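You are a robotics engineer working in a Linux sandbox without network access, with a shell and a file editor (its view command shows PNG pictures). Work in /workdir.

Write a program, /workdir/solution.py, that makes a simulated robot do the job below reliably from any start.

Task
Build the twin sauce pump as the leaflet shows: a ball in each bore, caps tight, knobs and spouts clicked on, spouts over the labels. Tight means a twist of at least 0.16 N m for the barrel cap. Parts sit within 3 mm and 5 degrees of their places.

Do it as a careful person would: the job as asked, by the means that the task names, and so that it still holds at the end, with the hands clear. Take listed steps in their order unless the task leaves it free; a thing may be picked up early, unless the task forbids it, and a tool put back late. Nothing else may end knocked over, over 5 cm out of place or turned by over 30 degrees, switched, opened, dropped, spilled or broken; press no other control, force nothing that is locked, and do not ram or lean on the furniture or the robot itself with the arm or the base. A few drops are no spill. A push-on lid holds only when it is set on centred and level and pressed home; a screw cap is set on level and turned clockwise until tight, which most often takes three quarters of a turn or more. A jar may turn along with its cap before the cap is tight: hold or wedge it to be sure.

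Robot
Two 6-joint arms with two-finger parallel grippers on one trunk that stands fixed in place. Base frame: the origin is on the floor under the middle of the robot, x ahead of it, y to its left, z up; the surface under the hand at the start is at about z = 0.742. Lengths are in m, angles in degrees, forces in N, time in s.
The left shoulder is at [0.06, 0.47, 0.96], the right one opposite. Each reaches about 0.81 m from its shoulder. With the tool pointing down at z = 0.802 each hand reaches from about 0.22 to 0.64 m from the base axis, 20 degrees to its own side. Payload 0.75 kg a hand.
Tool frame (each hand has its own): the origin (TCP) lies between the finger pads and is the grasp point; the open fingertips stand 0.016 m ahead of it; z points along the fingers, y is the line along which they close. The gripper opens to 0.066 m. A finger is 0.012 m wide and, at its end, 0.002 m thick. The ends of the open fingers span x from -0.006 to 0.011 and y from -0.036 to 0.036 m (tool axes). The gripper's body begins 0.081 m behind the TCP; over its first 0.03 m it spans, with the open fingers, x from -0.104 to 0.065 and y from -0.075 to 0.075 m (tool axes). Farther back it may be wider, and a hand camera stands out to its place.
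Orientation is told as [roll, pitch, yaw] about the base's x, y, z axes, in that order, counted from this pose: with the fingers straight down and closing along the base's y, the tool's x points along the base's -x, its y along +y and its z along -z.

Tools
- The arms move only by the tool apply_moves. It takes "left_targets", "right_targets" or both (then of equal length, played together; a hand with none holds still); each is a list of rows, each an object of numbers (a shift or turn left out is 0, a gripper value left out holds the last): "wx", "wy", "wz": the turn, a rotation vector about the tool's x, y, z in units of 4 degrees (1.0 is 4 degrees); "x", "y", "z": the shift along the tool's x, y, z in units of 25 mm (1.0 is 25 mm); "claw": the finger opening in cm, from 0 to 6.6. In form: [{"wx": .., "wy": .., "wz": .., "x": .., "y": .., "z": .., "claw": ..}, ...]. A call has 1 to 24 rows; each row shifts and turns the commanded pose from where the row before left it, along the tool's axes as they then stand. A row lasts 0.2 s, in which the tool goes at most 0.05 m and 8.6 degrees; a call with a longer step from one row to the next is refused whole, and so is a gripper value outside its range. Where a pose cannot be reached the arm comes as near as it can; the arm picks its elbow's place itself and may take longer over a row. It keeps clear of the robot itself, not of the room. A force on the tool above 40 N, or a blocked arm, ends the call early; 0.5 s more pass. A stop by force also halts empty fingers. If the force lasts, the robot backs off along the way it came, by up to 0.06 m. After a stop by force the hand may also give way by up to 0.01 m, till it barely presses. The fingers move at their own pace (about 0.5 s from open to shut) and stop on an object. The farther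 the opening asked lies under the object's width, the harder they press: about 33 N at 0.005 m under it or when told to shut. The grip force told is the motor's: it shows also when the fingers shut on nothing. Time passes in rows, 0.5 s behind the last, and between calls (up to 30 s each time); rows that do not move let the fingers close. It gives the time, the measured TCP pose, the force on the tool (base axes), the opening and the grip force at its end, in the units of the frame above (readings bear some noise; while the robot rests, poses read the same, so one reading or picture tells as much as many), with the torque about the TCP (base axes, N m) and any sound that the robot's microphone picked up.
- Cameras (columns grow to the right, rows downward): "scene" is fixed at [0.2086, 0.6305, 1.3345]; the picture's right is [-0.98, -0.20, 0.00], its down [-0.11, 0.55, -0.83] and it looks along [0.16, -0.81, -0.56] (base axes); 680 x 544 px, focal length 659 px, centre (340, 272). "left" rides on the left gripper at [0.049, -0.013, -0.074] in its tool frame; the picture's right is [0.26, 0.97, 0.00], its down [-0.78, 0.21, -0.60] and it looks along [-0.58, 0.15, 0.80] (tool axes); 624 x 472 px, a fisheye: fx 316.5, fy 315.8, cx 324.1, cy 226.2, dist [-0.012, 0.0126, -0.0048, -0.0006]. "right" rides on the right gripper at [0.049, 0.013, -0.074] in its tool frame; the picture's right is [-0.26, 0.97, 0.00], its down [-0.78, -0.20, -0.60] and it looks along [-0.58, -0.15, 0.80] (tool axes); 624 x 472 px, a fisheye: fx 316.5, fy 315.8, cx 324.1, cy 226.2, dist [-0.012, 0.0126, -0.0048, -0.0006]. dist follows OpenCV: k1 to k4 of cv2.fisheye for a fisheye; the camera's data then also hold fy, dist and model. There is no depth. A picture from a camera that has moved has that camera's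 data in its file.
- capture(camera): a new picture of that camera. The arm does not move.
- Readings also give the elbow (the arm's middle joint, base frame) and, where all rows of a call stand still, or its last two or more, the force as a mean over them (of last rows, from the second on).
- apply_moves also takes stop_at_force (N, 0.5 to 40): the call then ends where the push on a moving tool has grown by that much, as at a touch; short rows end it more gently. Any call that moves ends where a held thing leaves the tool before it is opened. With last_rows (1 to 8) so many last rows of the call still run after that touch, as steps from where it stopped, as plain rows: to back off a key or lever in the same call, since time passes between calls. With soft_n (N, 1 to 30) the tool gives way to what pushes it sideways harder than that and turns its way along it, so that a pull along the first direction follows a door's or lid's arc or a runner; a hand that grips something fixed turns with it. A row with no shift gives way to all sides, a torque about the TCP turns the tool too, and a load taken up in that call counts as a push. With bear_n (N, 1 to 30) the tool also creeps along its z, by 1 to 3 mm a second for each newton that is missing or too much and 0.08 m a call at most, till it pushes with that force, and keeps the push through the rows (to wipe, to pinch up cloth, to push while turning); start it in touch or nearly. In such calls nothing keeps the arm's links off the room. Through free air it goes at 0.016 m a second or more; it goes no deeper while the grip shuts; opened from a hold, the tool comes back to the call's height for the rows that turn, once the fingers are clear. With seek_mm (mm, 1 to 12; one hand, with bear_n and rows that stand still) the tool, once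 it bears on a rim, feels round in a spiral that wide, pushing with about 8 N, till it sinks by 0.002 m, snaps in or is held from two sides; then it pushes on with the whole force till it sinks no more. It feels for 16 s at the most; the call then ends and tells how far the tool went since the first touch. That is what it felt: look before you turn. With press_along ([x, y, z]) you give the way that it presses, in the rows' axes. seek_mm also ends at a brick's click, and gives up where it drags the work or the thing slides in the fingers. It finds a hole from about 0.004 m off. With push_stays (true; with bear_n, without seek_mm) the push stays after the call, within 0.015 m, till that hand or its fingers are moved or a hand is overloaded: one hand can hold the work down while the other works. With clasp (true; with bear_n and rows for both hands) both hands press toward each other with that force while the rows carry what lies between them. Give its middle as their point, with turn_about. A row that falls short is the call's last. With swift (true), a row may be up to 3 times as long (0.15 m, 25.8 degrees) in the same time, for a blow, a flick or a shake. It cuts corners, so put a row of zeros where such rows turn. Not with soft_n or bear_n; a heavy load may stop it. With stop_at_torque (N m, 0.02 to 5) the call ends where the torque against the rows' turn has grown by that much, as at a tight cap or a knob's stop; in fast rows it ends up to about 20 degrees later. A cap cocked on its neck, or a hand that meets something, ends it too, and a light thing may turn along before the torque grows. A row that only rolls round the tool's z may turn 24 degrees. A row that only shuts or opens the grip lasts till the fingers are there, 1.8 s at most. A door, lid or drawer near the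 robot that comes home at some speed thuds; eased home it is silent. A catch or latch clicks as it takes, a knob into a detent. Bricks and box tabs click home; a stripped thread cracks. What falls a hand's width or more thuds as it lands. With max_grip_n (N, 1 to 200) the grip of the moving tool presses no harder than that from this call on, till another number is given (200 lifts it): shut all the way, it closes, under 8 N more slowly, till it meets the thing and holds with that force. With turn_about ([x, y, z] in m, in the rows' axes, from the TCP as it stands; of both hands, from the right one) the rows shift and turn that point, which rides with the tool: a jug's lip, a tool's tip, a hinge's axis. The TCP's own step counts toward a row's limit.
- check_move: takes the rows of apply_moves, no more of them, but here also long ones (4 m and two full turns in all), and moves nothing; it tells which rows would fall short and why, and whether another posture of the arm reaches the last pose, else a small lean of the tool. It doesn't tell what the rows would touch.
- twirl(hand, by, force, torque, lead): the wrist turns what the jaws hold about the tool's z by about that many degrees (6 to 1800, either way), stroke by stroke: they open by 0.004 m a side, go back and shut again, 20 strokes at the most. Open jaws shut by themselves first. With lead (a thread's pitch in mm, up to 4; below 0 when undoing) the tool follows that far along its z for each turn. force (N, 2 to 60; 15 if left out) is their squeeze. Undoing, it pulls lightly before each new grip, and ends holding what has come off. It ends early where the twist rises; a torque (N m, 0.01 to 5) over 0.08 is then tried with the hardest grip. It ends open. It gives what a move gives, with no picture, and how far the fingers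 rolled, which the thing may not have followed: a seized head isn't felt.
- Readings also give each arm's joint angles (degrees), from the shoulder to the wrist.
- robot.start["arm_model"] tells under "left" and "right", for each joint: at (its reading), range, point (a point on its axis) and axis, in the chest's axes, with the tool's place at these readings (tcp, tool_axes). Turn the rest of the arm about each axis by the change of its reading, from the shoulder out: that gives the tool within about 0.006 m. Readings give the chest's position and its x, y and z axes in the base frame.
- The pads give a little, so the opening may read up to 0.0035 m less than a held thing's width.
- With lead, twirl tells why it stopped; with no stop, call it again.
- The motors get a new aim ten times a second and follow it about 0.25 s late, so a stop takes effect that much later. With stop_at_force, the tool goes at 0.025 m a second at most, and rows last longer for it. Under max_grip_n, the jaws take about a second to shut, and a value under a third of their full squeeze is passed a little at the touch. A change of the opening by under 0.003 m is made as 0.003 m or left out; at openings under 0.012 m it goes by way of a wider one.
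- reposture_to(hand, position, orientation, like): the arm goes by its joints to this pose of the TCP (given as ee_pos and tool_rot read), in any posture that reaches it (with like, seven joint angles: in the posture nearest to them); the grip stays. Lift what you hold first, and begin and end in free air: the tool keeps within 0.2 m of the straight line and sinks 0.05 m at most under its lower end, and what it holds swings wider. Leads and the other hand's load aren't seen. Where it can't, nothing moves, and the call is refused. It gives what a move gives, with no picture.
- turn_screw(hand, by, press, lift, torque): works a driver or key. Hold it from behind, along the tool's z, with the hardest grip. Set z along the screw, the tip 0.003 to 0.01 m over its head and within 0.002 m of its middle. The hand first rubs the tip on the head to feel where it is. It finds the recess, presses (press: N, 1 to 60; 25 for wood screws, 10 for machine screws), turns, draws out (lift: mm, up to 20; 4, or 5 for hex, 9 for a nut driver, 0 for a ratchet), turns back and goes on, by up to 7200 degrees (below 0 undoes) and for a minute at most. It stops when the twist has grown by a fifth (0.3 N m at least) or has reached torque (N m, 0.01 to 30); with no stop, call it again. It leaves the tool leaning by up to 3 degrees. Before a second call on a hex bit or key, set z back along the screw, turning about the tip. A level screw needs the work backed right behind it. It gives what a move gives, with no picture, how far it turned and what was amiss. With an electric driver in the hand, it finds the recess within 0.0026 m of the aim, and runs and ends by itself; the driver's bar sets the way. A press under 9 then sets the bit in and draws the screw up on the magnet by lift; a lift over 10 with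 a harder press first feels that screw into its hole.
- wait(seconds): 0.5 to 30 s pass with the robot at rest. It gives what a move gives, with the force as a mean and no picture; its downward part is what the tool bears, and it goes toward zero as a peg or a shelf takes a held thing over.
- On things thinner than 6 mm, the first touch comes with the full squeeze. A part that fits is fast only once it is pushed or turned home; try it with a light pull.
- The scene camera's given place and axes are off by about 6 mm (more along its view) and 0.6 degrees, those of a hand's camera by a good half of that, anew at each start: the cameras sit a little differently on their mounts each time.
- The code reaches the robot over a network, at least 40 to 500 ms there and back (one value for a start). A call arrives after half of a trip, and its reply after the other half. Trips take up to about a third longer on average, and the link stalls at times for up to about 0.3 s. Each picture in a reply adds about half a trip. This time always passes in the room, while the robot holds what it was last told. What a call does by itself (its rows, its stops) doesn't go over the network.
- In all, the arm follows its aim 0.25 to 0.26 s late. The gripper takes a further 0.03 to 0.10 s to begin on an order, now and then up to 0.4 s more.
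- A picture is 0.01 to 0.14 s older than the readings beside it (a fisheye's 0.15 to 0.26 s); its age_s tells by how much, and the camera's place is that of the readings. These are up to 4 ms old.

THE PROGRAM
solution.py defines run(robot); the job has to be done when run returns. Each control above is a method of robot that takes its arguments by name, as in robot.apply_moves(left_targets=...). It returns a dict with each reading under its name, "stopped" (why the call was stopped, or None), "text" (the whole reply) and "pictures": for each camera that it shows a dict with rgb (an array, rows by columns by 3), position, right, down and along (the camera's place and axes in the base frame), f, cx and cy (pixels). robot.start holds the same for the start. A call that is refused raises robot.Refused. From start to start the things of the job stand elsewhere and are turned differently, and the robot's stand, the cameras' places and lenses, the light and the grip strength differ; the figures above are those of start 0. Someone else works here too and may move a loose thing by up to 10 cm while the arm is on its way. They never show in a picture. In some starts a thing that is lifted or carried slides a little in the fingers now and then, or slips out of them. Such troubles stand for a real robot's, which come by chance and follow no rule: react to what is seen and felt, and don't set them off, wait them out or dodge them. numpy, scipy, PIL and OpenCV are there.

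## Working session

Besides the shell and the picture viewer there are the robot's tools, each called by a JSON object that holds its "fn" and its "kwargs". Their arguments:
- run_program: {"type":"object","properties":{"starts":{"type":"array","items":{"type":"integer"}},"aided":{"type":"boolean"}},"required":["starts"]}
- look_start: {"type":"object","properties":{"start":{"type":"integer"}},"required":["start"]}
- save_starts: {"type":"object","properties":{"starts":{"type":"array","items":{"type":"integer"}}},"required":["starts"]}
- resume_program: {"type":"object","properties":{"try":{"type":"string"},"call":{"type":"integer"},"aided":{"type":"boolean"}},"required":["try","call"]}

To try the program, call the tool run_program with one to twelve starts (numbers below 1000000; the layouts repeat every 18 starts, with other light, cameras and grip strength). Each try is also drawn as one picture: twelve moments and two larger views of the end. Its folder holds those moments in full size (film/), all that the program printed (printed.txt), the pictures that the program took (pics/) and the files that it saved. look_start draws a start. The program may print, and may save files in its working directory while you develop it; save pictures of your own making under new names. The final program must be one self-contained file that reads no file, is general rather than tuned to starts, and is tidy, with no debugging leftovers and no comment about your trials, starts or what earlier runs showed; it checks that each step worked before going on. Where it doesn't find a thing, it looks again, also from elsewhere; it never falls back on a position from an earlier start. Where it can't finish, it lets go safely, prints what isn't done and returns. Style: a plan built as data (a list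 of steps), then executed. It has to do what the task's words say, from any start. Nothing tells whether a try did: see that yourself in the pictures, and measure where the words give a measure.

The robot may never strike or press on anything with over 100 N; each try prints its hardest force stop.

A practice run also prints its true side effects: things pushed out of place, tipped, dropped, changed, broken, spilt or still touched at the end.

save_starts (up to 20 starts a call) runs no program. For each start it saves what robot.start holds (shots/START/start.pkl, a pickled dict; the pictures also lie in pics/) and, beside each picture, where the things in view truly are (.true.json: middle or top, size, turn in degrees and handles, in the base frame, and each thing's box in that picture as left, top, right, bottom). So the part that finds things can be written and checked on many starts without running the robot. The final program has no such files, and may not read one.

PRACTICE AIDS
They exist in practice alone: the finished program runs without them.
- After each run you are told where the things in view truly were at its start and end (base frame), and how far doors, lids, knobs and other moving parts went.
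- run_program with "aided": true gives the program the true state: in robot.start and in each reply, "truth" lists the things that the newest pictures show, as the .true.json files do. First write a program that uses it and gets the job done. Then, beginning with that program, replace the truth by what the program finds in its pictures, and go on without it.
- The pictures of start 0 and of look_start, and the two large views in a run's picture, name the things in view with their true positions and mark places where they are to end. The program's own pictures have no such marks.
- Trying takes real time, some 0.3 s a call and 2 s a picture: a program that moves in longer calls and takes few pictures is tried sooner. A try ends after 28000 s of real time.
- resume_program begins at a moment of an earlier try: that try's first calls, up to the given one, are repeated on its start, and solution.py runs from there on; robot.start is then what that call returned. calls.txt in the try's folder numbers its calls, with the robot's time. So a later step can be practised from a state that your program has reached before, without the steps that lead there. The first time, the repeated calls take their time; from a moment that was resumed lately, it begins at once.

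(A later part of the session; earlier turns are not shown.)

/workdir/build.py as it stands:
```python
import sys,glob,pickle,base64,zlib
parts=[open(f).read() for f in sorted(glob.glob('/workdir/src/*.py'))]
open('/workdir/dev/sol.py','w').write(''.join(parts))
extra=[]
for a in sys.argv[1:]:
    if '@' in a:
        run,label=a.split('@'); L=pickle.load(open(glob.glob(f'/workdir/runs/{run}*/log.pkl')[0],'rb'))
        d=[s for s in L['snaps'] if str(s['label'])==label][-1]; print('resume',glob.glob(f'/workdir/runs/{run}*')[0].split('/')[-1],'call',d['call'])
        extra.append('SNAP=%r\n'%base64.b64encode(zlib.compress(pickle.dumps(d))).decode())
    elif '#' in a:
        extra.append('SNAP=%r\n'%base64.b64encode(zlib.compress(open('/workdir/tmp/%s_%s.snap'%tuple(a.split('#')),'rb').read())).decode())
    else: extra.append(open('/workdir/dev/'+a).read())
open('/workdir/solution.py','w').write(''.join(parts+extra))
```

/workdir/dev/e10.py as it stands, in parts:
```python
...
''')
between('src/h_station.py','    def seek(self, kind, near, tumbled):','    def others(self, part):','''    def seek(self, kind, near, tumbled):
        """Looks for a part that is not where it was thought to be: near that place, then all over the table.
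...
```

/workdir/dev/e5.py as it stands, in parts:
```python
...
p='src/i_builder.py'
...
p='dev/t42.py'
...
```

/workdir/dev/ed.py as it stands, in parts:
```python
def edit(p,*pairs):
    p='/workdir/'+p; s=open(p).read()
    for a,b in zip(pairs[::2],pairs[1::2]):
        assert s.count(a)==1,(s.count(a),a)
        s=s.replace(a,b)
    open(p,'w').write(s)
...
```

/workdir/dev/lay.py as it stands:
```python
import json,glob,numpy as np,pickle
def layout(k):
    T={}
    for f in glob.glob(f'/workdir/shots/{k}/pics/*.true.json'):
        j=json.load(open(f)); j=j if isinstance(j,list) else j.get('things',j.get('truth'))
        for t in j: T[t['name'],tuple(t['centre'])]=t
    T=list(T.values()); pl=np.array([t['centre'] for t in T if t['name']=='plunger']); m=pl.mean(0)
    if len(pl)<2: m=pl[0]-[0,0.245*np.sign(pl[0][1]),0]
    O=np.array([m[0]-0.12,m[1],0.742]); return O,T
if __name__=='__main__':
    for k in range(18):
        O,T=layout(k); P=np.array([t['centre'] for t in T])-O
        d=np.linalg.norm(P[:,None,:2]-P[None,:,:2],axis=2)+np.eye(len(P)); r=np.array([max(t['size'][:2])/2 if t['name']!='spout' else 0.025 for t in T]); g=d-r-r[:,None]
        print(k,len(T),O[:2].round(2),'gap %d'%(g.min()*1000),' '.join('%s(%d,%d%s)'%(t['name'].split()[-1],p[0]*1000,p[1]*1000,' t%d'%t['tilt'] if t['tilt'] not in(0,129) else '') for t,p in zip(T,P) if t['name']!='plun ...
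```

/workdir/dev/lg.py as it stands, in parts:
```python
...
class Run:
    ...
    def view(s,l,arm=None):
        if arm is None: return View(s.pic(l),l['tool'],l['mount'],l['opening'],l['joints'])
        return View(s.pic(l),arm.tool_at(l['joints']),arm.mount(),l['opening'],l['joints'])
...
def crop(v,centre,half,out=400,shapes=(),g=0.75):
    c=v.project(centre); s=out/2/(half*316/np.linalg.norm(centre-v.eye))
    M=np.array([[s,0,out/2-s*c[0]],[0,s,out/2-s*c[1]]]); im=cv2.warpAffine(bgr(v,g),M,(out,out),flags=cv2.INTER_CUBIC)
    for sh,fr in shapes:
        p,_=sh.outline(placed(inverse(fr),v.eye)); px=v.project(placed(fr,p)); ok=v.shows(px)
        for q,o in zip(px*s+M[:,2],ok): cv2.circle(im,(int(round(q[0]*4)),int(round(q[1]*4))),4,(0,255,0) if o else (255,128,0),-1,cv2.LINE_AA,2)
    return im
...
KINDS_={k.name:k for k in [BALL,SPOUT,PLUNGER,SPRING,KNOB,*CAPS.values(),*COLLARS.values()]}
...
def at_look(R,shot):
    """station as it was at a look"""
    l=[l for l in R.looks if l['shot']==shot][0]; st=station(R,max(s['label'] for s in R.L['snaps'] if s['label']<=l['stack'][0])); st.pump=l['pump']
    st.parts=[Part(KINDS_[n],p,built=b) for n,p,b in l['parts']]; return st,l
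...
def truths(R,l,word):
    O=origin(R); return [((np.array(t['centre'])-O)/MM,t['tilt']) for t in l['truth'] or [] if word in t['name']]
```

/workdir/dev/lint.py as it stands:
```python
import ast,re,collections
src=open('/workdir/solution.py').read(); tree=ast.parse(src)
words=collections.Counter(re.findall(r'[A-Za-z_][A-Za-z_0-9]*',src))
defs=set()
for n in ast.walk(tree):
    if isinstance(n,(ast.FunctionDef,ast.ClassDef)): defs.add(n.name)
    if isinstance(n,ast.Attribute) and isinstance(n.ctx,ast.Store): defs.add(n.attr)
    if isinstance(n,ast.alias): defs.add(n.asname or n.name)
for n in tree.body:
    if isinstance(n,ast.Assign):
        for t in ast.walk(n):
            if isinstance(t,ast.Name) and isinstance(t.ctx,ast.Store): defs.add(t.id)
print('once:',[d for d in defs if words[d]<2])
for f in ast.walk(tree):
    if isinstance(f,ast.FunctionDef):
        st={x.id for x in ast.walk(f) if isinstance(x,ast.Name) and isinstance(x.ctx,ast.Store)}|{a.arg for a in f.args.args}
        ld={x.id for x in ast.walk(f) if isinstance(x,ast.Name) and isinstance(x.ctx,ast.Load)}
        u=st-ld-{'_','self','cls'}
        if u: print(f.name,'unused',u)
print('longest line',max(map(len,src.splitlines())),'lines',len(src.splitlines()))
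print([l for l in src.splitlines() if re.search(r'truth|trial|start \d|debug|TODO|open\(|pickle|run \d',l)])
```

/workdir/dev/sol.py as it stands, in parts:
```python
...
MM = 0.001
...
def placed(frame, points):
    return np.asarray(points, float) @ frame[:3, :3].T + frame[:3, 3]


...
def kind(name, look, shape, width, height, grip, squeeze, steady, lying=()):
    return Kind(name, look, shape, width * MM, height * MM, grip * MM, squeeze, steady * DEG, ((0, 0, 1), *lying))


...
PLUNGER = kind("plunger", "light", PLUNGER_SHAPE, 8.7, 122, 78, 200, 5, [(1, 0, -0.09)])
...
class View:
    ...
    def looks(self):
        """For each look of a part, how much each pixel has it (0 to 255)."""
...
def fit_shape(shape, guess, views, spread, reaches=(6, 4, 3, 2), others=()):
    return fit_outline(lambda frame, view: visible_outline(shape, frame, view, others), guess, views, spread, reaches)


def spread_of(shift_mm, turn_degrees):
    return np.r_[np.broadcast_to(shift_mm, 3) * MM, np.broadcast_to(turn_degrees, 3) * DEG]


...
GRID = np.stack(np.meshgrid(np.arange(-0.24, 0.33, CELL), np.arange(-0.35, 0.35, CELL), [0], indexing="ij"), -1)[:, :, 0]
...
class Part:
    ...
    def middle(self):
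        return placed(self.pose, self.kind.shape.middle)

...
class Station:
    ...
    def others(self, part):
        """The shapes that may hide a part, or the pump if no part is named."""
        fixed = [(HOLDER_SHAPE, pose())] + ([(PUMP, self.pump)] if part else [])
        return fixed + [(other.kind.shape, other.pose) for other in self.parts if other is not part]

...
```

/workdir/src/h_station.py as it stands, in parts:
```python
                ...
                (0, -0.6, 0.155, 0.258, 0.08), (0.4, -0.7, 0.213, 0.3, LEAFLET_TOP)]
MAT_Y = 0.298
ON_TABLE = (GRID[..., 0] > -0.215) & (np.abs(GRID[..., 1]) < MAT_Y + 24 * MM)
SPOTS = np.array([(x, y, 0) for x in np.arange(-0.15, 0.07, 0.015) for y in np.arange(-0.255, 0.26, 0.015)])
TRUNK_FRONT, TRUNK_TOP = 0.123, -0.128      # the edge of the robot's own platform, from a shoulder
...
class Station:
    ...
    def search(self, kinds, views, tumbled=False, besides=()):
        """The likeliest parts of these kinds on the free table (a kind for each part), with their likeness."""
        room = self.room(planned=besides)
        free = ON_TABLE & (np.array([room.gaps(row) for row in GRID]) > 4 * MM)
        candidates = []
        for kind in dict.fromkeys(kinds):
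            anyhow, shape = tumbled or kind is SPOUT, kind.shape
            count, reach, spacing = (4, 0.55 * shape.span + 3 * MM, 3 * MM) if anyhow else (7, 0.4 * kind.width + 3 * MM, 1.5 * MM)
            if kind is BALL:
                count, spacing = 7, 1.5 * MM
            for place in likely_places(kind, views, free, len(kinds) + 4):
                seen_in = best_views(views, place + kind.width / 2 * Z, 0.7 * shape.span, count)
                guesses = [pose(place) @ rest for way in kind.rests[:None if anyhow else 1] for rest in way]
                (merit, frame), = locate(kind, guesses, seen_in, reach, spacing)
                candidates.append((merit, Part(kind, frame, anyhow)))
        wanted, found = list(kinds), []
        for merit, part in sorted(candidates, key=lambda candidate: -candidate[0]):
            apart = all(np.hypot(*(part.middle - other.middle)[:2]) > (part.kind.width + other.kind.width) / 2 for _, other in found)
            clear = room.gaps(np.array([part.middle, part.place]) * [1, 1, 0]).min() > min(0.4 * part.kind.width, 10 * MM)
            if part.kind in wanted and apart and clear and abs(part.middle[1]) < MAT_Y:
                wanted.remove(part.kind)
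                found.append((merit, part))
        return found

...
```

```bash
cd /workdir/dev; python3 - <<'E'
import lay,numpy as np
for k in range(18):
    O,T=lay.layout(k); L=sorted([(abs(t['centre'][1]-O[1]),t['name'],round(t['centre'][1]-O[1],3),round(t['centre'][0]-O[0],3)) for t in T if abs(t['centre'][1]-O[1])<0.4])[::-1][:3]; print(k,[l[1:] for l in L])
E
```

```text
0 [('valve ball', np.float64(0.268), np.float64(-0.129)), ('barrel cap', np.float64(-0.258), np.float64(-0.035)), ('plunger', np.float64(0.245), np.float64(0.12))]
1 [('valve ball', np.float64(0.298), np.float64(0.033)), ('barrel cap', np.float64(-0.293), np.float64(0.211)), ('portion collar', np.float64(0.263), np.float64(0.22))]
2 [('valve ball', np.float64(0.298), np.float64(-0.017)), ('barrel cap', np.float64(0.255), np.float64(0.205)), ('plunger', np.float64(0.245), np.float64(0.12))]
3 [('valve ball', np.float64(-0.291), np.float64(0.111)), ('spout', np.float64(-0.277), np.float64(0.027)), ('plunger', np.float64(0.245), np.float64(0.12))]
4 [('valve ball', np.float64(-0.281), np.float64(-0.037)), ('plunger knob', np.float64(-0.278), np.float64(0.186)), ('plunger', np.float64(0.245), np.float64(0.12))]
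5 [('return spring', np.float64(-0.311), np.float64(-0.132)), ('plunger', np.float64(0.245), np.float64(0.12)), ('plunger', np.float64(-0.245), np.float64(0.12))]
6 [('plunger knob', np.float64(-0.298), np.float64(-0.077)), ('valve ball', np.float64(0.296), np.float64(0.032)), ('plunger', np.float64(0.245), np.float64(0.12))]
7 [('barrel cap', np.float64(-0.294), np.float64(0.235)), ('portion collar', np.float64(0.28), np.float64(-0.027)), ('plunger', np.float64(0.245), np.float64(0.12))]
8 [('valve ball', np.float64(-0.278), np.float64(-0.06)), ('plunger knob', np.float64(0.278), np.float64(-0.167)), ('plunger knob', np.float64(-0.254), np.float64(-0.115))]
9 [('valve ball', np.float64(0.293), np.float64(-0.132)), ('return spring', np.float64(0.287), np.float64(0.04)), ('plunger', np.float64(0.245), np.float64(0.12))]
10 [('valve ball', np.float64(0.299), np.float64(-0.044)), ('valve ball', np.float64(-0.287), np.float64(0.064)), ('plunger knob', np.float64(0.264), np.float64(-0.149))]
11 [('barrel cap', np.float64(-0.288), np.float64(0.044)), ('valve ball', np.float64(-0.277), np.float64(-0.084)), ('valve ball', np.float64(-0.252), np.float64(0.177))]
12 [('plunger knob', np.float64(-0.304), np.float64(0.022)), ('portion collar', np.float64(-0.301), np.float64(0.084)), ('return spring', np.float64(-0.251), np.float64(0.032))]
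13 [('portion collar', np.float64(-0.306), np.float64(0.036)), ('return spring', np.float64(-0.281), np.float64(0.186)), ('return spring', np.float64(0.261), np.float64(0.176))]
14 [('portion collar', np.float64(0.263), np.float64(-0.006)), ('spout', np.float64(-0.257), np.float64(-0.07)), ('plunger', np.float64(0.245), np.float64(0.12))]
15 [('portion collar', np.float64(-0.311), np.float64(-0.047)), ('plunger knob', np.float64(0.281), np.float64(-0.019)), ('plunger', np.float64(0.245), np.float64(0.12))]
16 [('return spring', np.float64(-0.284), np.float64(-0.145)), ('portion collar', np.float64(0.274), np.float64(-0.139)), ('return spring', np.float64(0.261), np.float64(-0.089))]
17 [('portion collar', np.float64(-0.279), np.float64(-0.107)), ('valve ball', np.float64(0.268), np.float64(0.049)), ('plunger', np.float64(0.245), np.float64(0.12))]
```

```bash
cd /workdir/dev; cat > e11.py <<'E'
from ed import *
edit('src/h_station.py',
'''MAT_Y = 0.298
ON_TABLE = (GRID[..., 0] > -0.215) & (np.abs(GRID[..., 1]) < MAT_Y + 24 * MM)
''','''MAT_Y, TABLE_Y = 0.298, 0.322
ON_TABLE = (GRID[..., 0] > -0.215) & (np.abs(GRID[..., 1]) < TABLE_Y)
''',
'''            if part.kind in wanted and apart and clear and abs(part.middle[1]) < MAT_Y:''',
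'''            within = abs(part.middle[1]) < (MAT_Y if part.kind is PLUNGER else TABLE_Y)     # the mat's border looks like a rod
            if part.kind in wanted and apart and clear and within:''')
E
python3 e11.py; cd ..; python3 build.py; cd dev; python3 lint.py; (timeout 570 python3 b5.py 040_start10[0-5] 039_start3 039_start2[689] > ../tmp/s1.txt 2>&1 & timeout 570 python3 b5.py 040_start10[6-9] 040_start11 039_start1 039_start2[0-3] > ../tmp/s2.txt 2>&1; wait); cat ../tmp/s1.txt ../tmp/s2.txt
```

```text
once: []
longest line 136 lines 2118
[]
039_start26 16 k0:4 k1:4 0.72 0.66 []
039_start28 16 k1:12 k0:2 0.75 0.71 []
039_start29 16 k0:2 k1:5 0.72 0.70 []
039_start34 16 k0:2 k1:1 0.81 0.68 []
039_start35 16 k0:2 k1:1 0.75 0.69 []
039_start18 16 k1:2 k0:1 0.78 0.74 []
039_start19 16 k0:4 k1:2 0.80 0.75 []
039_start20 16 k1:2 k0:3 0.78 0.76 []
039_start21 16 k1:4 k0:2 0.76 0.76 []
039_start22 16 k0:3 k1:4 0.78 0.69 []
039_start23 16 k1:2 k0:2 0.79 0.79 []
```

```bash
cd /workdir/dev; cat hook.py | head -90; python3 - <<'E'
from lg import *
R=Run('039_start18/'); print(R.looks[40].keys()); print([n[1][:1] for n in R.notes][:30])
E
```

```text
# ======================= dev only =======================
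import pickle, time, base64, zlib, copy, functools, traceback
np.set_printoptions(precision=1, suppress=True, linewidth=200)
LOG=dict(calls=[],looks=[],notes=[],snaps=[],fits=[],first=0)
LASTEXC=[None]; SNAP=None; STOP=None; STACK=[]; STEP=[0]; B=[None]
def ncall(): return LOG['first']+len(LOG['calls'])
class Rec:
    def __init__(s,r):
        s.r=r; s.start=r.start; s.Refused=r.Refused; s.shots=0
        if SNAP:
            s.snap=pickle.loads(zlib.decompress(base64.b64decode(SNAP))); s.start=s.snap['start']; LOG['first']=s.snap['call']
        LOG['start']={**s.start,'pictures':{h:{k:v for k,v in p.items() if k!='rgb'} for h,p in s.start['pictures'].items()}}
    def __getattr__(s,n):
        f=getattr(s.r,n)
        def g(**kw):
            out=f(**kw)
            d={k:v for k,v in out.items() if k not in('pictures','text') and (k!='truth' or n=='capture')}; d['stack']=(STEP[0],*STACK)
            if out['stopped'] or out.get('heard') or 'out of reach' in out['text']: d['text']=out['text']
            if out.get('heard') and out['heard']!='snap': print('   HEARD',ncall()+1,out['heard'],STACK)
            if n=='capture':
                s.shots+=1; d['cam']={k:v for k,v in out['pictures'][kw['camera']].items() if k!='rgb'}; d['shot']=s.shots
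            LOG['calls'].append((n,kw,d)); return out
        return g
_look=Arm.look
def _logged(self):
    v=_look(self); st=B[0].station
    LOG['looks'].append(dict(tag='cal' if 'calibrate' in STACK else STACK[-2] if STACK[-1]=='measure' else STACK[-1],stack=(STEP[0],*STACK),hand=self.name,call=ncall(),shot=self.robot.shots,joints=self.joints.copy(),tool=v.tool.copy(),mount=self.mount(),opening=self.opening,cam=LOG['calls'][-1][2]['cam'],
        load=None if self.load is None else self.load.copy(),truth=LOG['calls'][-1][2].get('truth'),pump=st.pump.copy(),parts=[(p.kind.name,p.pose.copy(),p.built) for p in st.parts],held=st.parts.index(B[0].held) if B[0].held in st.parts else None))
    v.shot=self.robot.shots
    return v
Arm.look=_logged
def note(*a,**k): LOG['notes'].append((ncall(),a,k))
def traced(cls,name):
    f=getattr(cls,name)
    @functools.wraps(f)
    def g(*a,**k):
        STACK.append(name)
        try: return f(*a,**k)
        except Trouble: raise
        except Exception: LASTEXC[0]=traceback.format_exc()[-900:]; raise
        finally: STACK.pop()
    setattr(cls,name,g)
for cls in (Builder,Station):
    for name,f in list(vars(cls).items()):
        if callable(f) and not isinstance(f,(staticmethod,classmethod)) and name[0]!='_' and name not in('room','others','loose','site','column','inspect'): traced(cls,name)
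for name in('rise','lower','approach','swivel','bear','jaws'): traced(Arm,name)
PLAN=[(t,getattr(Builder,a.__name__),s) for t,a,s in PLAN]
KINDS_={k.name:k for k in [BALL,SPOUT,PLUNGER,SPRING,KNOB,*CAPS.values(),*COLLARS.values()]}
_fs=fit_shape
def fit_shape(shape,guess,views,*a,**k):
    f=_fs(shape,guess,views,*a,**k)
    LOG['fits'].append(dict(stack=(STEP[0],*STACK),name=next((n.split()[-1] for n,q in KINDS_.items() if q.shape is shape),'pump'),shot=getattr(views[0],'shot',None),guess=guess.copy(),pose=f.pose.copy(),match=f.match,count=f.count))
    return f
def state(b):
    st=b.station; skip=('robot','reply','first_picture','sightings','fingers')
    def conv(v):
        if isinstance(v,Part): return ('P',st.parts.index(v)) if v in st.parts else None
        if isinstance(v,Seat): return ('S',SEATS.index(v))
        if isinstance(v,Arm): return ('A',st.arms.index(v))
        if isinstance(v,dict): return {conv(k):conv(x) for k,x in v.items()}
        if isinstance(v,set): return {conv(x) for x in v}
        if isinstance(v,list): return [conv(x) for x in v]
        return copy.deepcopy(v)
    return dict(label=STEP[0],call=ncall(),start=LOG['start'],arms=[{k:copy.deepcopy(v) for k,v in vars(a).items() if k not in skip} for a in st.arms],
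        parts=[{**copy.deepcopy({k:v for k,v in vars(p).items() if k!='kind'}),'kind':p.kind.name} for p in st.parts],
        station={k:conv(v) for k,v in vars(st).items() if k not in('arms','parts')},builder={k:conv(v) for k,v in vars(b).items() if k not in('arms','station')})
def restore(b,d):
    st=b.station
    for a,s in zip(st.arms,d['arms']): vars(a).update(s); a.sightings=[None]*9
    st.parts=[Part(**{**p,'kind':KINDS_[p['kind']]}) for p in d['parts']]
    def conv(v):
        if isinstance(v,tuple) and len(v)==2 and isinstance(v[0],str) and v[0] in'PSA': return {'P':st.parts,'S':SEATS,'A':st.arms}[v[0]][v[1]]
        if isinstance(v,dict): return {conv(k):conv(x) for k,x in v.items()}
        if isinstance(v,set): return {conv(x) for x in v}
        if isinstance(v,list): return [conv(x) for x in v]
        return v
    vars(st).update({k:conv(v) for k,v in d['station'].items()}); vars(b).update({k:conv(v) for k,v in d['builder'].items()})
_B=Builder
def Builder(robot):
    b=B[0]=_B(robot)
    if SNAP: restore(b,robot.snap)
    return b
_ct=carry_through
def carry_through(builder,step):
    robot=builder.arms[0].robot; k=STEP[0]=PLAN.index(step)
    if (SNAP and k<robot.snap['label']) or (STOP and k>=STOP): return True
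    if k: LOG['snaps'].append(state(builder))
    ok=_ct(builder,step)
    if k==0: [note('errors',a.name,a.errors.copy()) for a in builder.arms]
dict_keys(['tag', 'stack', 'hand', 'call', 'shot', 'joints', 'tool', 'mount', 'opening', 'cam', 'load', 'truth', 'pump', 'parts', 'held'])
[('errors',), ('errors',)]
```

```bash
cd /workdir/dev; cat > b13.py <<'E'
# logged best fits of knob and plunger, refitted with the present shapes
from lg import *
import sys,collections
S=collections.defaultdict(list)
for d in sorted(sum([glob.glob('/workdir/runs/%s*/log.pkl'%r) for r in sys.argv[1:]],[])):
    R=Run(d.split('/')[-2]+'/'); best={}
    for f in R.L['fits']:
        if f['name'] in('knob','plunger') and f['shot']:
            k=(f['shot'],f['name'],f['stack'][-1])
            if k not in best or f['match']>best[k]['match']: best[k]=f
    for (shot,name,how),f in best.items():
        if f['count']<30 or f['match']<0.4: continue
        st,l=at_look(R,shot); v=R.view(l); kind=KINDS_[name]
        part=st.parts[l['held']] if how=='measure' and l['held'] is not None else min([p for p in st.parts if p.kind is kind],key=lambda p:np.linalg.norm((p.pose-f['pose'])[:3,3]))
        g=fit_shape(kind.shape,f['guess'],[v],spread_of((2,2,2),(2,2,1)),(8,6,4,3,2,2),st.others(part))
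        h=fit_shape(kind.shape,f['pose'],[v],spread_of((1,1,1),(1,1,1)),(3,2,2),st.others(part))
        S[name,how].append((f['match'],h.match,h.count/f['count'],np.linalg.norm((h.pose-f['pose'])[:3,3])/MM))
np.set_printoptions(precision=2)
for k,a in S.items(): a=np.array(a); print(k,len(a),'min',a.min(0),'mean',a.mean(0),'max',a.max(0))
E
python3 b13.py 039_start
```

```text
('plunger', 'sight') 22 min [0.57 0.57 0.99 0.01] mean [0.71 0.71 1.   0.42] max [0.83 0.82 1.01 0.92]
('plunger', 'measure') 44 min [0.61 0.59 0.99 0.01] mean [0.75 0.74 1.03 0.12] max [0.86 0.86 1.08 0.37]
('plunger', 'sits') 22 min [0.62 0.62 1.   0.12] mean [0.74 0.73 1.   0.31] max [0.94 0.91 1.02 0.53]
('knob', 'sight') 23 min [0.75 0.75 1.   0.01] mean [0.87 0.87 1.01 0.08] max [0.98 0.99 1.07 0.26]
('knob', 'measure') 45 min [0.7  0.67 1.   0.01] mean [0.82 0.81 1.05 0.1 ] max [0.97 0.95 1.18 0.52]
('knob', 'sits') 22 min [0.71 0.73 1.   0.01] mean [0.83 0.83 1.01 0.07] max [0.93 0.93 1.06 0.19]
```

```bash
cd /workdir; python3 build.py hook.py topple.py; cd dev; timeout 500 python3 t43.py 2 2>&1 | tail -12
```

```text
   no topple yellow collar
   TOPPLE knob [-118.   192.6    0. ] call 533
Trouble with 'click on the knob at x = 25, y = 50 mm': dropped
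   at step 16 call 533 shot 0 ('click_on', 'insert', 'fetch', 'carry_out', 'jaws')
   put_down knob tilt 54>54 [-101.  162.] call 555
   put_down knob tilt 54>0 [-105.   30.] call 577
   TOPPLE knob [  9.7 228.1   0. ] call 631
Trouble with 'click on the knob at x = 25, y = -50 mm': dropped
   at step 17 call 631 shot 0 ('click_on', 'insert', 'fetch', 'carry_out', 'jaws')
   put_down knob tilt 54>54 [ -86. -165.] call 653
   put_down knob tilt 54>0 [-105.    0.] call 676
True
```

{"fn": "run_program", "kwargs": {"starts": [207,214,216,210,219,224], "aided": true}}

```text
start 207: the program ran to its end; ended at 1710 s after 1065 calls; force stops 0; side effects: none; picture: runs/045_start207/film.png
truly, at the start (base frame, m): valve ball middle [0.268, 0.403, 0.749], turned -36.0 degrees; valve ball middle [0.407, 0.308, 0.749], turned 68.0 degrees; plunger middle [0.52, 0.355, 0.815], turned 90.0 degrees; return spring middle [0.44, 0.397, 0.76], turned -36.0 degrees; portion collar middle [0.361, 0.322, 0.748], turned -176.0 degrees; valve ball middle [0.235, 0.06, 0.749], turned -125.0 degrees; valve ball middle [0.27, 0.058, 0.749], turned 75.0 degrees; plunger middle [0.52, -0.135, 0.815], turned 90.0 degrees; return spring middle [0.555, 0.024, 0.76], turned -122.0 degrees; portion collar middle [0.264, 0.109, 0.748], turned -21.0 degrees; barrel cap middle [0.52, 0.162, 0.75], turned -118.0 degrees; plunger knob middle [0.386, -0.035, 0.754], turned -28.0 degrees; spout middle [0.284, 0.334, 0.754], turned -105.0 degrees; barrel cap middle [0.29, 0.23, 0.75], turned -92.0 degrees; plunger knob middle [0.318, -0.115, 0.754], turned -68.0 degrees; spout middle [0.276, -0.017, 0.754], turned 89.0 degrees
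truly, at the end (base frame, m): valve ball middle [0.268, 0.403, 0.749], turned -36.0 degrees; valve ball middle [0.407, 0.308, 0.749], turned 68.0 degrees; return spring middle [0.421, 0.164, 0.851], turned 109.0 degrees; portion collar middle [0.421, 0.163, 0.875], turned 173.0 degrees; valve ball middle [0.235, 0.06, 0.749], turned -125.0 degrees; valve ball middle [0.27, 0.058, 0.749], turned 75.0 degrees; plunger middle [0.425, 0.063, 0.833], turned 111.0 degrees; return spring middle [0.423, 0.063, 0.851], turned -44.0 degrees; portion collar middle [0.424, 0.063, 0.875], turned 69.0 degrees; barrel cap middle [0.421, 0.163, 0.825], turned -117.0 degrees; plunger knob middle [0.421, 0.163, 0.897], turned 1.0 degrees; spout middle [0.284, 0.334, 0.754], turned -105.0 degrees; barrel cap middle [0.424, 0.063, 0.825], turned -105.0 degrees; plunger knob middle [0.425, 0.063, 0.897], turned -55.0 degrees; spout middle [0.276, -0.017, 0.754], turned 89.0 degrees; juice beaker middle [0.285, -0.338, 0.778], turned 90.0 degrees
   TOPPLE plunger [-27.  140.5   0. ] call 92
Trouble with 'put in the plunger at x = 25, y = 50 mm': dropped
   at step 8 call 92 shot 31 ('set_on', 'insert', 'fetch', 'carry_out', 'jaws')
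   put_down plunger tilt 97>5 [-143.  178.] call 129
Trouble with 'put in the plunger at x = 25, y = 50 mm': the plunger sits askew in the fingers
   at step 8 call 179 shot 43 ('set_on', 'insert', 'slide_on', 'measure')
   put_down plunger tilt 0>0 [-145.  179.] call 181
   TOPPLE spring [  1.9 139.7   0. ] call 600
Trouble with 'put on the spring at x = 25, y = 50 mm': dropped
   at step 12 call 600 shot 72 ('set_on', 'insert', 'fetch', 'carry_out', 'jaws')
   put_down spring tilt 90>8 [-57. 253.] call 630
   TOPPLE spring [-100.8   96.7    0. ] call 704
Trouble with 'put on the spring at x = 25, y = -50 mm': dropped
   at step 13 call 704 shot 86 ('set_on', 'insert', 'fetch', 'carry_out', 'jaws')
   put_down spring tilt 90>90 [-105.   67.] call 734
   put_down spring tilt 90>8 [ -58. -122.] call 761
Trouble with 'put on the spring at x = 25, y = -50 mm': the spring sits askew in the fingers
   at step 13 call 764 shot 96 ('set_on', 'insert', 'fetch', 'put_down', 'hover', 'measure')
   put_down spring tilt 90>90 [-106.   68.] call 764
   put_down spring tilt 90>8 [-57. 253.] call 807
   no topple yellow collar
   TOPPLE knob [-37.7 136.3   0. ] call 980
Trouble with 'click on the knob at x = 25, y = -50 mm': dropped
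   at step 17 call 980 shot 123 ('click_on', 'insert', 'fetch', 'carry_out', 'jaws')
   put_down knob tilt 54>0 [-105.   -0.] call 1011
The pump is built.
calls 1065 pics 136 t 1710 cpu 117 real 1800

start 214: the program ran to its end; ended at 1649 s after 1006 calls; force stops 0; side effects: none; picture: runs/045_start214/film.png
truly, at the start (base frame, m): valve ball middle [0.312, 0.206, 0.749], turned 10.0 degrees; valve ball middle [0.516, -0.086, 0.749], turned -26.0 degrees; plunger middle [0.52, 0.255, 0.815], turned 90.0 degrees; return spring middle [0.31, 0.271, 0.76], turned 23.0 degrees; portion collar middle [0.261, 0.284, 0.748], turned 18.0 degrees; valve ball middle [0.452, -0.157, 0.749], turned 11.0 degrees; valve ball middle [0.499, 0.098, 0.749], turned -71.0 degrees; plunger middle [0.52, -0.235, 0.815], turned 90.0 degrees; return spring middle [0.255, -0.274, 0.76], turned -83.0 degrees; portion collar middle [0.378, -0.126, 0.748], turned -119.0 degrees; barrel cap middle [0.292, -0.026, 0.75], turned -109.0 degrees; plunger knob middle [0.307, 0.093, 0.754], turned 99.0 degrees; spout middle [0.231, 0.047, 0.753], turned 154.0 degrees; barrel cap middle [0.321, -0.191, 0.75], turned -16.0 degrees; plunger knob middle [0.412, -0.246, 0.754], turned 39.0 degrees; spout middle [0.248, -0.133, 0.754], turned -45.0 degrees
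truly, at the end (base frame, m): valve ball middle [0.312, 0.206, 0.749], turned 10.0 degrees; valve ball middle [0.516, -0.086, 0.749], turned -26.0 degrees; plunger middle [0.425, 0.057, 0.833], turned 60.0 degrees; return spring middle [0.425, 0.057, 0.851], turned 63.0 degrees; portion collar middle [0.425, 0.058, 0.875], turned -103.0 degrees; valve ball middle [0.452, -0.157, 0.749], turned 11.0 degrees; valve ball middle [0.499, 0.098, 0.749], turned -71.0 degrees; plunger middle [0.424, -0.042, 0.833], turned 120.0 degrees; return spring middle [0.423, -0.043, 0.851], turned -66.0 degrees; portion collar middle [0.424, -0.042, 0.875], turned -88.0 degrees; barrel cap middle [0.425, 0.058, 0.825], turned -93.0 degrees; plunger knob middle [0.425, 0.057, 0.897], turned 141.0 degrees; spout middle [0.231, 0.047, 0.753], turned 154.0 degrees; barrel cap middle [0.423, -0.042, 0.825], turned -17.0 degrees; plunger knob middle [0.424, -0.042, 0.897], turned -131.0 degrees; spout middle [0.248, -0.133, 0.754], turned -45.0 degrees
   TOPPLE plunger [ 29.4 180.3   0. ] call 132
Trouble with 'put in the plunger at x = 25, y = -50 mm': dropped
   at step 9 call 132 shot 35 ('set_on', 'insert', 'fetch', 'carry_out', 'jaws')
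   put_down plunger tilt 95>6 [-150. -202.] call 166
   no topple yellow cap
   TOPPLE spring [-29.1 132.8   0. ] call 520
Trouble with 'put on the spring at x = 25, y = 50 mm': dropped
   at step 12 call 520 shot 66 ('set_on', 'insert', 'fetch', 'carry_out', 'jaws')
   put_down spring tilt 90>90 [-51. 261.] call 550
   put_down spring tilt 90>8 [-43. 238.] call 575
   TOPPLE spring [ -58.6 -182.8    0. ] call 646
Trouble with 'put on the spring at x = 25, y = -50 mm': dropped
   at step 13 call 646 shot 81 ('set_on', 'insert', 'fetch', 'carry_out', 'jaws')
   put_down spring tilt 90>8 [ -73. -252.] call 676
   TOPPLE knob [  7.4 204.1   0. ] call 819
Trouble with 'click on the knob at x = 25, y = 50 mm': dropped
   at step 16 call 819 shot 103 ('click_on', 'insert', 'fetch', 'carry_out', 'jaws')
   put_down knob tilt 90>12 [ 45. 252.] call 850
   TOPPLE knob [-126.1 -190.8    0. ] call 922
Trouble with 'click on the knob at x = 25, y = -50 mm': dropped
   at step 17 call 922 shot 117 ('click_on', 'insert', 'fetch', 'carry_out', 'jaws')
   put_down knob tilt 90>12 [ -57. -254.] call 954
The pump is built.
calls 1006 pics 131 t 1649 cpu 118 real 1715

start 216: the program ran to its end; ended at 1719 s after 1124 calls; force stops 0; side effects: none; picture: runs/045_start216/film.png
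truly, at the start (base frame, m): valve ball middle [0.321, 0.178, 0.749], turned -19.0 degrees; valve ball middle [0.617, -0.178, 0.749], turned 89.0 degrees; plunger middle [0.57, 0.155, 0.815], turned 90.0 degrees; return spring middle [0.398, 0.113, 0.76], turned 58.0 degrees; portion collar middle [0.298, -0.031, 0.748], turned 19.0 degrees; valve ball middle [0.508, 0.088, 0.749], turned 154.0 degrees; valve ball middle [0.343, -0.026, 0.749], turned 22.0 degrees; plunger middle [0.57, -0.335, 0.815], turned 90.0 degrees; return spring middle [0.609, -0.267, 0.76], turned 130.0 degrees; portion collar middle [0.47, -0.239, 0.748], turned 120.0 degrees; barrel cap middle [0.561, -0.053, 0.75], turned 80.0 degrees; plunger knob middle [0.338, -0.14, 0.754], turned -64.0 degrees; spout middle [0.339, 0.094, 0.754], turned -85.0 degrees; barrel cap middle [0.415, -0.348, 0.75], turned -5.0 degrees; plunger knob middle [0.348, -0.232, 0.754], turned 13.0 degrees; spout middle [0.293, -0.215, 0.754], turned 5.0 degrees
truly, at the end (base frame, m): valve ball middle [0.321, 0.178, 0.749], turned -19.0 degrees; valve ball middle [0.617, -0.178, 0.749], turned 89.0 degrees; return spring middle [0.465, -0.045, 0.851], turned -159.0 degrees; portion collar middle [0.465, -0.044, 0.875], turned 3.0 degrees; valve ball middle [0.343, -0.026, 0.749], turned 22.0 degrees; return spring middle [0.463, -0.143, 0.851], turned 170.0 degrees; portion collar middle [0.463, -0.144, 0.875], turned 104.0 degrees; barrel cap middle [0.465, -0.044, 0.825], turned 60.0 degrees; plunger knob middle [0.465, -0.044, 0.897], turned -152.0 degrees; spout middle [0.339, 0.094, 0.754], turned -85.0 degrees; barrel cap middle [0.464, -0.144, 0.825], turned -20.0 degrees; plunger knob middle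 [0.463, -0.144, 0.897], turned 12.0 degrees; spout middle [0.293, -0.215, 0.754], turned 5.0 degrees; juice beaker middle [0.335, -0.458, 0.778], turned 90.0 degrees; juice beaker middle [0.335, -0.538, 0.778], turned 90.0 degrees; juice beaker middle [0.415, -0.458, 0.778], turned 90.0 degrees
   TOPPLE plunger [ -31.2 -126.8    0. ] call 139
Trouble with 'put in the plunger at x = 25, y = -50 mm': dropped
   at step 9 call 139 shot 35 ('set_on', 'insert', 'fetch', 'carry_out', 'jaws')
   put_down plunger tilt 96>95 [-50. -55.] call 171
   put_down plunger tilt 98>7 [-142. -205.] call 207
   no topple yellow cap
   TOPPLE spring [-35.2 184.3   0. ] call 629
Trouble with 'put on the spring at x = 25, y = 50 mm': dropped
   at step 12 call 629 shot 73 ('set_on', 'insert', 'fetch', 'carry_out', 'jaws')
   put_down spring tilt 90>8 [-147. -208.] call 663
   TOPPLE spring [ -34.4 -214.3    0. ] call 768
Trouble with 'put on the spring at x = 25, y = -50 mm': dropped
   at step 13 call 768 shot 89 ('set_on', 'insert', 'fetch', 'carry_out', 'jaws')
Trouble in backing off: a spring is not to be found
   put_down spring tilt 90>8 [ -27. -137.] call 842
   no topple red collar
   TOPPLE knob [ -46.4 -178.3    0. ] call 980
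Trouble with 'click on the knob at x = 25, y = 50 mm': dropped
   at step 16 call 980 shot 131 ('click_on', 'insert', 'fetch', 'carry_out', 'jaws')
   put_down knob tilt 90>90 [-162.   98.] call 1009
   put_down knob tilt 90>12 [-147.  106.] call 1041
The pump is built.
calls 1124 pics 149 t 1719 cpu 117 real 1820

start 210: the program ran to its end; ended at 1497 s after 942 calls; force stops 0; side effects: none; picture: runs/045_start210/film.png
truly, at the start (base frame, m): valve ball middle [0.525, -0.014, 0.749], turned -156.0 degrees; valve ball middle [0.321, 0.15, 0.749], turned -17.0 degrees; plunger middle [0.57, 0.355, 0.815], turned 90.0 degrees; return spring middle [0.439, -0.018, 0.76], turned -93.0 degrees; portion collar middle [0.44, 0.29, 0.748], turned -160.0 degrees; valve ball middle [0.291, -0.017, 0.749], turned 19.0 degrees; valve ball middle [0.252, -0.001, 0.747], turned 138.0 degrees; plunger middle [0.57, -0.135, 0.815], turned 90.0 degrees; return spring middle [0.482, -0.141, 0.76], turned -27.0 degrees; portion collar middle [0.534, -0.191, 0.748], turned -62.0 degrees; barrel cap middle [0.305, 0.065, 0.75], turned 111.0 degrees; plunger knob middle [0.367, 0.343, 0.754], turned 176.0 degrees; spout middle [0.343, 0.278, 0.754], turned 118.0 degrees; barrel cap middle [0.338, -0.136, 0.75], turned 77.0 degrees; plunger knob middle [0.472, -0.194, 0.754], turned -154.0 degrees; spout middle [0.367, -0.045, 0.754], turned -64.0 degrees
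truly, at the end (base frame, m): valve ball middle [0.525, -0.014, 0.749], turned -156.0 degrees; valve ball middle [0.321, 0.15, 0.749], turned -17.0 degrees; plunger middle [0.474, 0.161, 0.833], turned 74.0 degrees; return spring middle [0.474, 0.16, 0.851], turned 3.0 degrees; portion collar middle [0.474, 0.161, 0.875], turned -161.0 degrees; valve ball middle [0.291, -0.017, 0.749], turned 19.0 degrees; valve ball middle [0.252, -0.001, 0.747], turned 138.0 degrees; plunger middle [0.474, 0.061, 0.833], turned 116.0 degrees; return spring middle [0.473, 0.061, 0.851], turned 155.0 degrees; portion collar middle [0.474, 0.061, 0.875], turned 30.0 degrees; barrel cap middle [0.474, 0.161, 0.825], turned 140.0 degrees; plunger knob middle [0.474, 0.161, 0.897], turned -155.0 degrees; spout middle [0.343, 0.278, 0.754], turned 118.0 degrees; barrel cap middle [0.474, 0.061, 0.825], turned 77.0 degrees; plunger knob middle [0.474, 0.061, 0.897], turned -18.0 degrees; spout middle [0.367, -0.045, 0.754], turned -64.0 degrees
Trouble with 'put in the plunger at x = 25, y = -50 mm': the plunger sits askew in the fingers
   at step 9 call 142 shot 36 ('set_on', 'insert', 'slide_on', 'measure')
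   put_down plunger tilt 0>0 [  60. -210.] call 144
   TOPPLE spring [ 55.8 217.5   0. ] call 606
Trouble with 'put on the spring at x = 25, y = 50 mm': dropped
   at step 12 call 606 shot 67 ('set_on', 'insert', 'fetch', 'carry_out', 'jaws')
   put_down spring tilt 90>8 [-136.  102.] call 637
   TOPPLE spring [-112.   -53.8    0. ] call 714
Trouble with 'put on the spring at x = 25, y = -50 mm': dropped
   at step 13 call 714 shot 81 ('set_on', 'insert', 'fetch', 'carry_out', 'jaws')
   put_down spring tilt 90>8 [-133.  -93.] call 746
The pump is built.
calls 942 pics 110 t 1496 cpu 69 real 1606

start 219: the program ran to its end; ended at 1736 s after 1048 calls; force stops 0; side effects: none; picture: runs/045_start219/film.png
truly, at the start (base frame, m): valve ball middle [0.433, 0.171, 0.749], turned 63.0 degrees; valve ball middle [0.306, 0.162, 0.749], turned -72.0 degrees; plunger middle [0.47, 0.255, 0.815], turned 90.0 degrees; return spring middle [0.222, 0.183, 0.76], turned -100.0 degrees; portion collar middle [0.242, 0.088, 0.748], turned -112.0 degrees; valve ball middle [0.53, -0.168, 0.749], turned -169.0 degrees; valve ball middle [0.461, -0.281, 0.749], turned 142.0 degrees; plunger middle [0.47, -0.235, 0.815], turned 90.0 degrees; return spring middle [0.398, -0.186, 0.76], turned -71.0 degrees; portion collar middle [0.257, -0.229, 0.748], turned 145.0 degrees; barrel cap middle [0.471, 0.057, 0.75], turned -103.0 degrees; plunger knob middle [0.346, -0.144, 0.754], turned -134.0 degrees; spout middle [0.479, -0.043, 0.754], turned -85.0 degrees; barrel cap middle [0.223, 0.028, 0.75], turned 75.0 degrees; plunger knob middle [0.27, -0.142, 0.754], turned 175.0 degrees; spout middle [0.377, -0.267, 0.754], turned 84.0 degrees
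truly, at the end (base frame, m): valve ball middle [0.433, 0.171, 0.749], turned 63.0 degrees; valve ball middle [0.306, 0.162, 0.749], turned -72.0 degrees; plunger middle [0.372, 0.061, 0.833], turned 61.0 degrees; return spring middle [0.372, 0.061, 0.851], turned 104.0 degrees; portion collar middle [0.372, 0.061, 0.875], turned -6.0 degrees; valve ball middle [0.53, -0.168, 0.749], turned -169.0 degrees; valve ball middle [0.461, -0.281, 0.749], turned 142.0 degrees; plunger middle [0.372, -0.039, 0.833], turned 121.0 degrees; return spring middle [0.372, -0.039, 0.851], turned -137.0 degrees; portion collar middle [0.372, -0.039, 0.875], turned 41.0 degrees; barrel cap middle [0.372, 0.061, 0.825], turned -118.0 degrees; plunger knob middle [0.372, 0.061, 0.897], turned -88.0 degrees; spout middle [0.479, -0.043, 0.754], turned -85.0 degrees; barrel cap middle [0.372, -0.039, 0.825], turned -59.0 degrees; plunger knob middle [0.372, -0.039, 0.897], turned -119.0 degrees; spout middle [0.377, -0.267, 0.754], turned 84.0 degrees
   TOPPLE spring [-75.1 218.7   0. ] call 453
Trouble with 'put on the spring at x = 25, y = 50 mm': dropped
   at step 12 call 453 shot 55 ('set_on', 'insert', 'fetch', 'carry_out', 'jaws')
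   put_down spring tilt 90>90 [  8. 195.] call 483
   put_down spring tilt 90>8 [-42. 257.] call 509
   TOPPLE spring [  51.9 -209.6    0. ] call 586
Trouble with 'put on the spring at x = 25, y = -50 mm': dropped
   at step 13 call 586 shot 71 ('set_on', 'insert', 'fetch', 'carry_out', 'jaws')
   put_down spring tilt 90>8 [ -43. -253.] call 617
   no topple yellow collar
   TOPPLE knob [-122.1 -220.2    0. ] call 759
Trouble with 'click on the knob at x = 25, y = 50 mm': dropped
   at step 16 call 759 shot 92 ('click_on', 'insert', 'fetch', 'carry_out', 'jaws')
   TOPPLE knob [-103.8 -215.5    0. ] call 831
Trouble with 'click on the knob at x = 25, y = -50 mm': dropped
   at step 17 call 831 shot 103 ('click_on', 'insert', 'fetch', 'carry_out', 'jaws')
Trouble in backing off: a knob is not to be found
Trouble with 'click on the knob at x = 25, y = -50 mm': a knob is not to be found
   at step 17 call 921 shot 142 ('click_on', 'insert', 'fetch', 'seek', 'bears_out', 'peer')
   put_down knob tilt 90>91 [  37. -222.] call 975
   put_down knob tilt 91>12 [ -44. -252.] call 1001
The pump is built.
calls 1048 pics 166 t 1736 cpu 154 real 1819

start 224: the program ran to its end; ended at 1812 s after 1081 calls; force stops 0; side effects: none; picture: runs/045_start224/film.png
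truly, at the start (base frame, m): valve ball middle [0.25, 0.15, 0.747], turned -84.0 degrees; valve ball middle [0.518, 0.36, 0.749], turned -112.0 degrees; plunger middle [0.57, 0.355, 0.815], turned 90.0 degrees; return spring middle [0.559, 0.134, 0.76], turned -65.0 degrees; portion collar middle [0.369, 0.267, 0.748], turned -19.0 degrees; valve ball middle [0.546, 0.086, 0.749], turned -112.0 degrees; valve ball middle [0.39, -0.168, 0.749], turned -18.0 degrees; plunger middle [0.57, -0.135, 0.815], turned 90.0 degrees; return spring middle [0.607, 0.164, 0.76], turned 36.0 degrees; portion collar middle [0.448, -0.062, 0.748], turned 147.0 degrees; barrel cap middle [0.394, 0.336, 0.75], turned 109.0 degrees; plunger knob middle [0.283, 0.388, 0.754], turned -110.0 degrees; spout middle [0.32, 0.178, 0.754], turned -176.0 degrees; barrel cap middle [0.371, -0.047, 0.75], turned -30.0 degrees; plunger knob middle [0.335, -0.144, 0.754], turned -79.0 degrees; spout middle [0.513, -0.102, 0.754], turned -161.0 degrees
truly, at the end (base frame, m): valve ball middle [0.25, 0.15, 0.747], turned -84.0 degrees; valve ball middle [0.518, 0.36, 0.749], turned -112.0 degrees; plunger middle [0.471, 0.164, 0.833], turned 33.0 degrees; return spring middle [0.473, 0.064, 0.851], turned -118.0 degrees; portion collar middle [0.471, 0.164, 0.875], turned -33.0 degrees; valve ball middle [0.546, 0.086, 0.749], turned -112.0 degrees; valve ball middle [0.39, -0.168, 0.749], turned -18.0 degrees; return spring middle [0.47, 0.164, 0.851], turned 29.0 degrees; portion collar middle [0.473, 0.064, 0.875], turned 162.0 degrees; barrel cap middle [0.471, 0.164, 0.825], turned 95.0 degrees; plunger knob middle [0.471, 0.164, 0.897], turned -57.0 degrees; spout middle [0.32, 0.178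, 0.754], turned -176.0 degrees; barrel cap middle [0.473, 0.064, 0.825], turned -14.0 degrees; plunger knob middle [0.473, 0.064, 0.897], turned -179.0 degrees; spout middle [0.513, -0.102, 0.754], turned -161.0 degrees; juice beaker middle [0.335, -0.338, 0.778], turned 90.0 degrees
Trouble with 'put in the plunger at x = 25, y = 50 mm': the left arm was stopped: stopped in row 11 (left hand): the held thing left the tool; the commanded pose is now the measured one
   at step 8 call 82 shot 30 ('set_on', 'insert', 'fetch', 'carry_out', 'go')
   TOPPLE plunger [-101.1  -33.9    0. ] call 153
Trouble with 'put in the plunger at x = 25, y = -50 mm': dropped
   at step 9 call 153 shot 37 ('set_on', 'insert', 'fetch', 'carry_out', 'jaws')
   put_down plunger tilt 96>97 [-85.  75.] call 191
Trouble with 'put in the plunger at x = 25, y = -50 mm': the left arm was stopped: stopped in row 6 (left hand): the held thing left the tool; the commanded pose is now the measured one
   at step 9 call 218 shot 48 ('set_on', 'insert', 'fetch', 'carry_out', 'take', 'rise')
   put_down plunger tilt 97>5 [-144.  192.] call 245
   TOPPLE spring [-35.6 237.6   0. ] call 632
Trouble with 'put on the spring at x = 25, y = 50 mm': dropped
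   at step 12 call 632 shot 77 ('set_on', 'insert', 'fetch', 'carry_out', 'jaws')
   put_down spring tilt 90>8 [-87. 253.] call 663
   TOPPLE spring [-101.4  237.2    0. ] call 737
Trouble with 'put on the spring at x = 25, y = -50 mm': dropped
   at step 13 call 737 shot 91 ('set_on', 'insert', 'fetch', 'carry_out', 'jaws')
   put_down spring tilt 90>8 [ 18. 257.] call 767
   no topple red collar
   TOPPLE knob [   0.  -128.9    0. ] call 900
Trouble with 'click on the knob at x = 25, y = 50 mm': dropped
   at step 16 call 900 shot 112 ('click_on', 'insert', 'fetch', 'carry_out', 'jaws')
   put_down knob tilt 91>12 [-107.   -2.] call 932
   TOPPLE knob [-25.7 169.1   0. ] call 1008
Trouble with 'click on the knob at x = 25, y = -50 mm': dropped
   at step 17 call 1008 shot 126 ('click_on', 'insert', 'fetch', 'carry_out', 'jaws')
   put_down knob tilt 90>12 [ 18. 254.] call 1038
The pump is built.
calls 1081 pics 138 t 1812 cpu 133 real 1861
```

```bash
cd /workdir; python3 build.py; cd dev; cat > v10.py <<'E'
from lg import *
ims=[]
for name,shot in (('045_start207',43),('045_start210',36)):
    R=Run(name+'/')
    for s in (shot-1,shot):
        st,l=at_look(R,s); v=R.view(l); fr=l['tool']@l['load']
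        F=[f for f in R.L['fits'] if f['shot']==s and f['name']=='plunger']; b=max(F,key=lambda f:f['match'])
        print(name,s,l['stack'],'n',len(F),'first %.2f/%d best %.2f/%d'%(F[0]['match'],F[0]['count'],b['match'],b['count']),'foot',fr[:3,3]/MM,'best',b['pose'][:3,3]/MM,truths(R,l,'plunger'),'open',l['opening'])
        ims.append(crop(v,placed(fr,70*MM*Z),0.07,400,[(PLUNGER.shape,b['pose'])]))
cv2.imwrite('../tmp/a.png',np.hstack(ims))
E
python3 v10.py
```

```text
045_start207 42 (8, 'set_on', 'insert', 'hover', 'measure') n 15 first 0.23/207 best 0.41/194 foot [ 24.3  49.1 104.3] best [ 15.1  57.9 105.4] [(array([ 12.,  61., 127.]), 17), (array([ 120., -245.,   73.]), 0), (array([ -14., -145.,   12.]), 0), (array([ -82., -225.,   12.]), 0)] open 0.0052
045_start207 43 (8, 'set_on', 'insert', 'slide_on', 'measure') n 15 first 0.37/65 best 0.41/118 foot [27.1 47.  30.5] best [23.3 51.5 68.8] [(array([-8., 82., 76.]), 62), (array([ 120., -245.,   73.]), 0), (array([ -14., -145.,   12.]), 0), (array([ -82., -225.,   12.]), 0)] open 0.0052
045_start210 35 (9, 'set_on', 'insert', 'hover', 'measure') n 15 first 0.73/246 best 0.73/246 foot [ 29.  -52.7 103.9] best [ 30.3 -52.4 104.1] [(array([25., 50., 91.]), 0), (array([ 29., -51., 164.]), 2), (array([-83., 233.,  12.]), 0), (array([  22., -304.,   12.]), 9)] open 0.0076
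045_start210 36 (9, 'set_on', 'insert', 'slide_on', 'measure') n 15 first 0.40/96 best 0.44/93 foot [ 26.1 -48.4  30.7] best [ 30.8 -46.6  30.2] [(array([25., 50., 91.]), 0), (array([ 26., -49.,  91.]), 1), (array([-83., 233.,  12.]), 0), (array([  22., -304.,   12.]), 9)] open 0.0076
```

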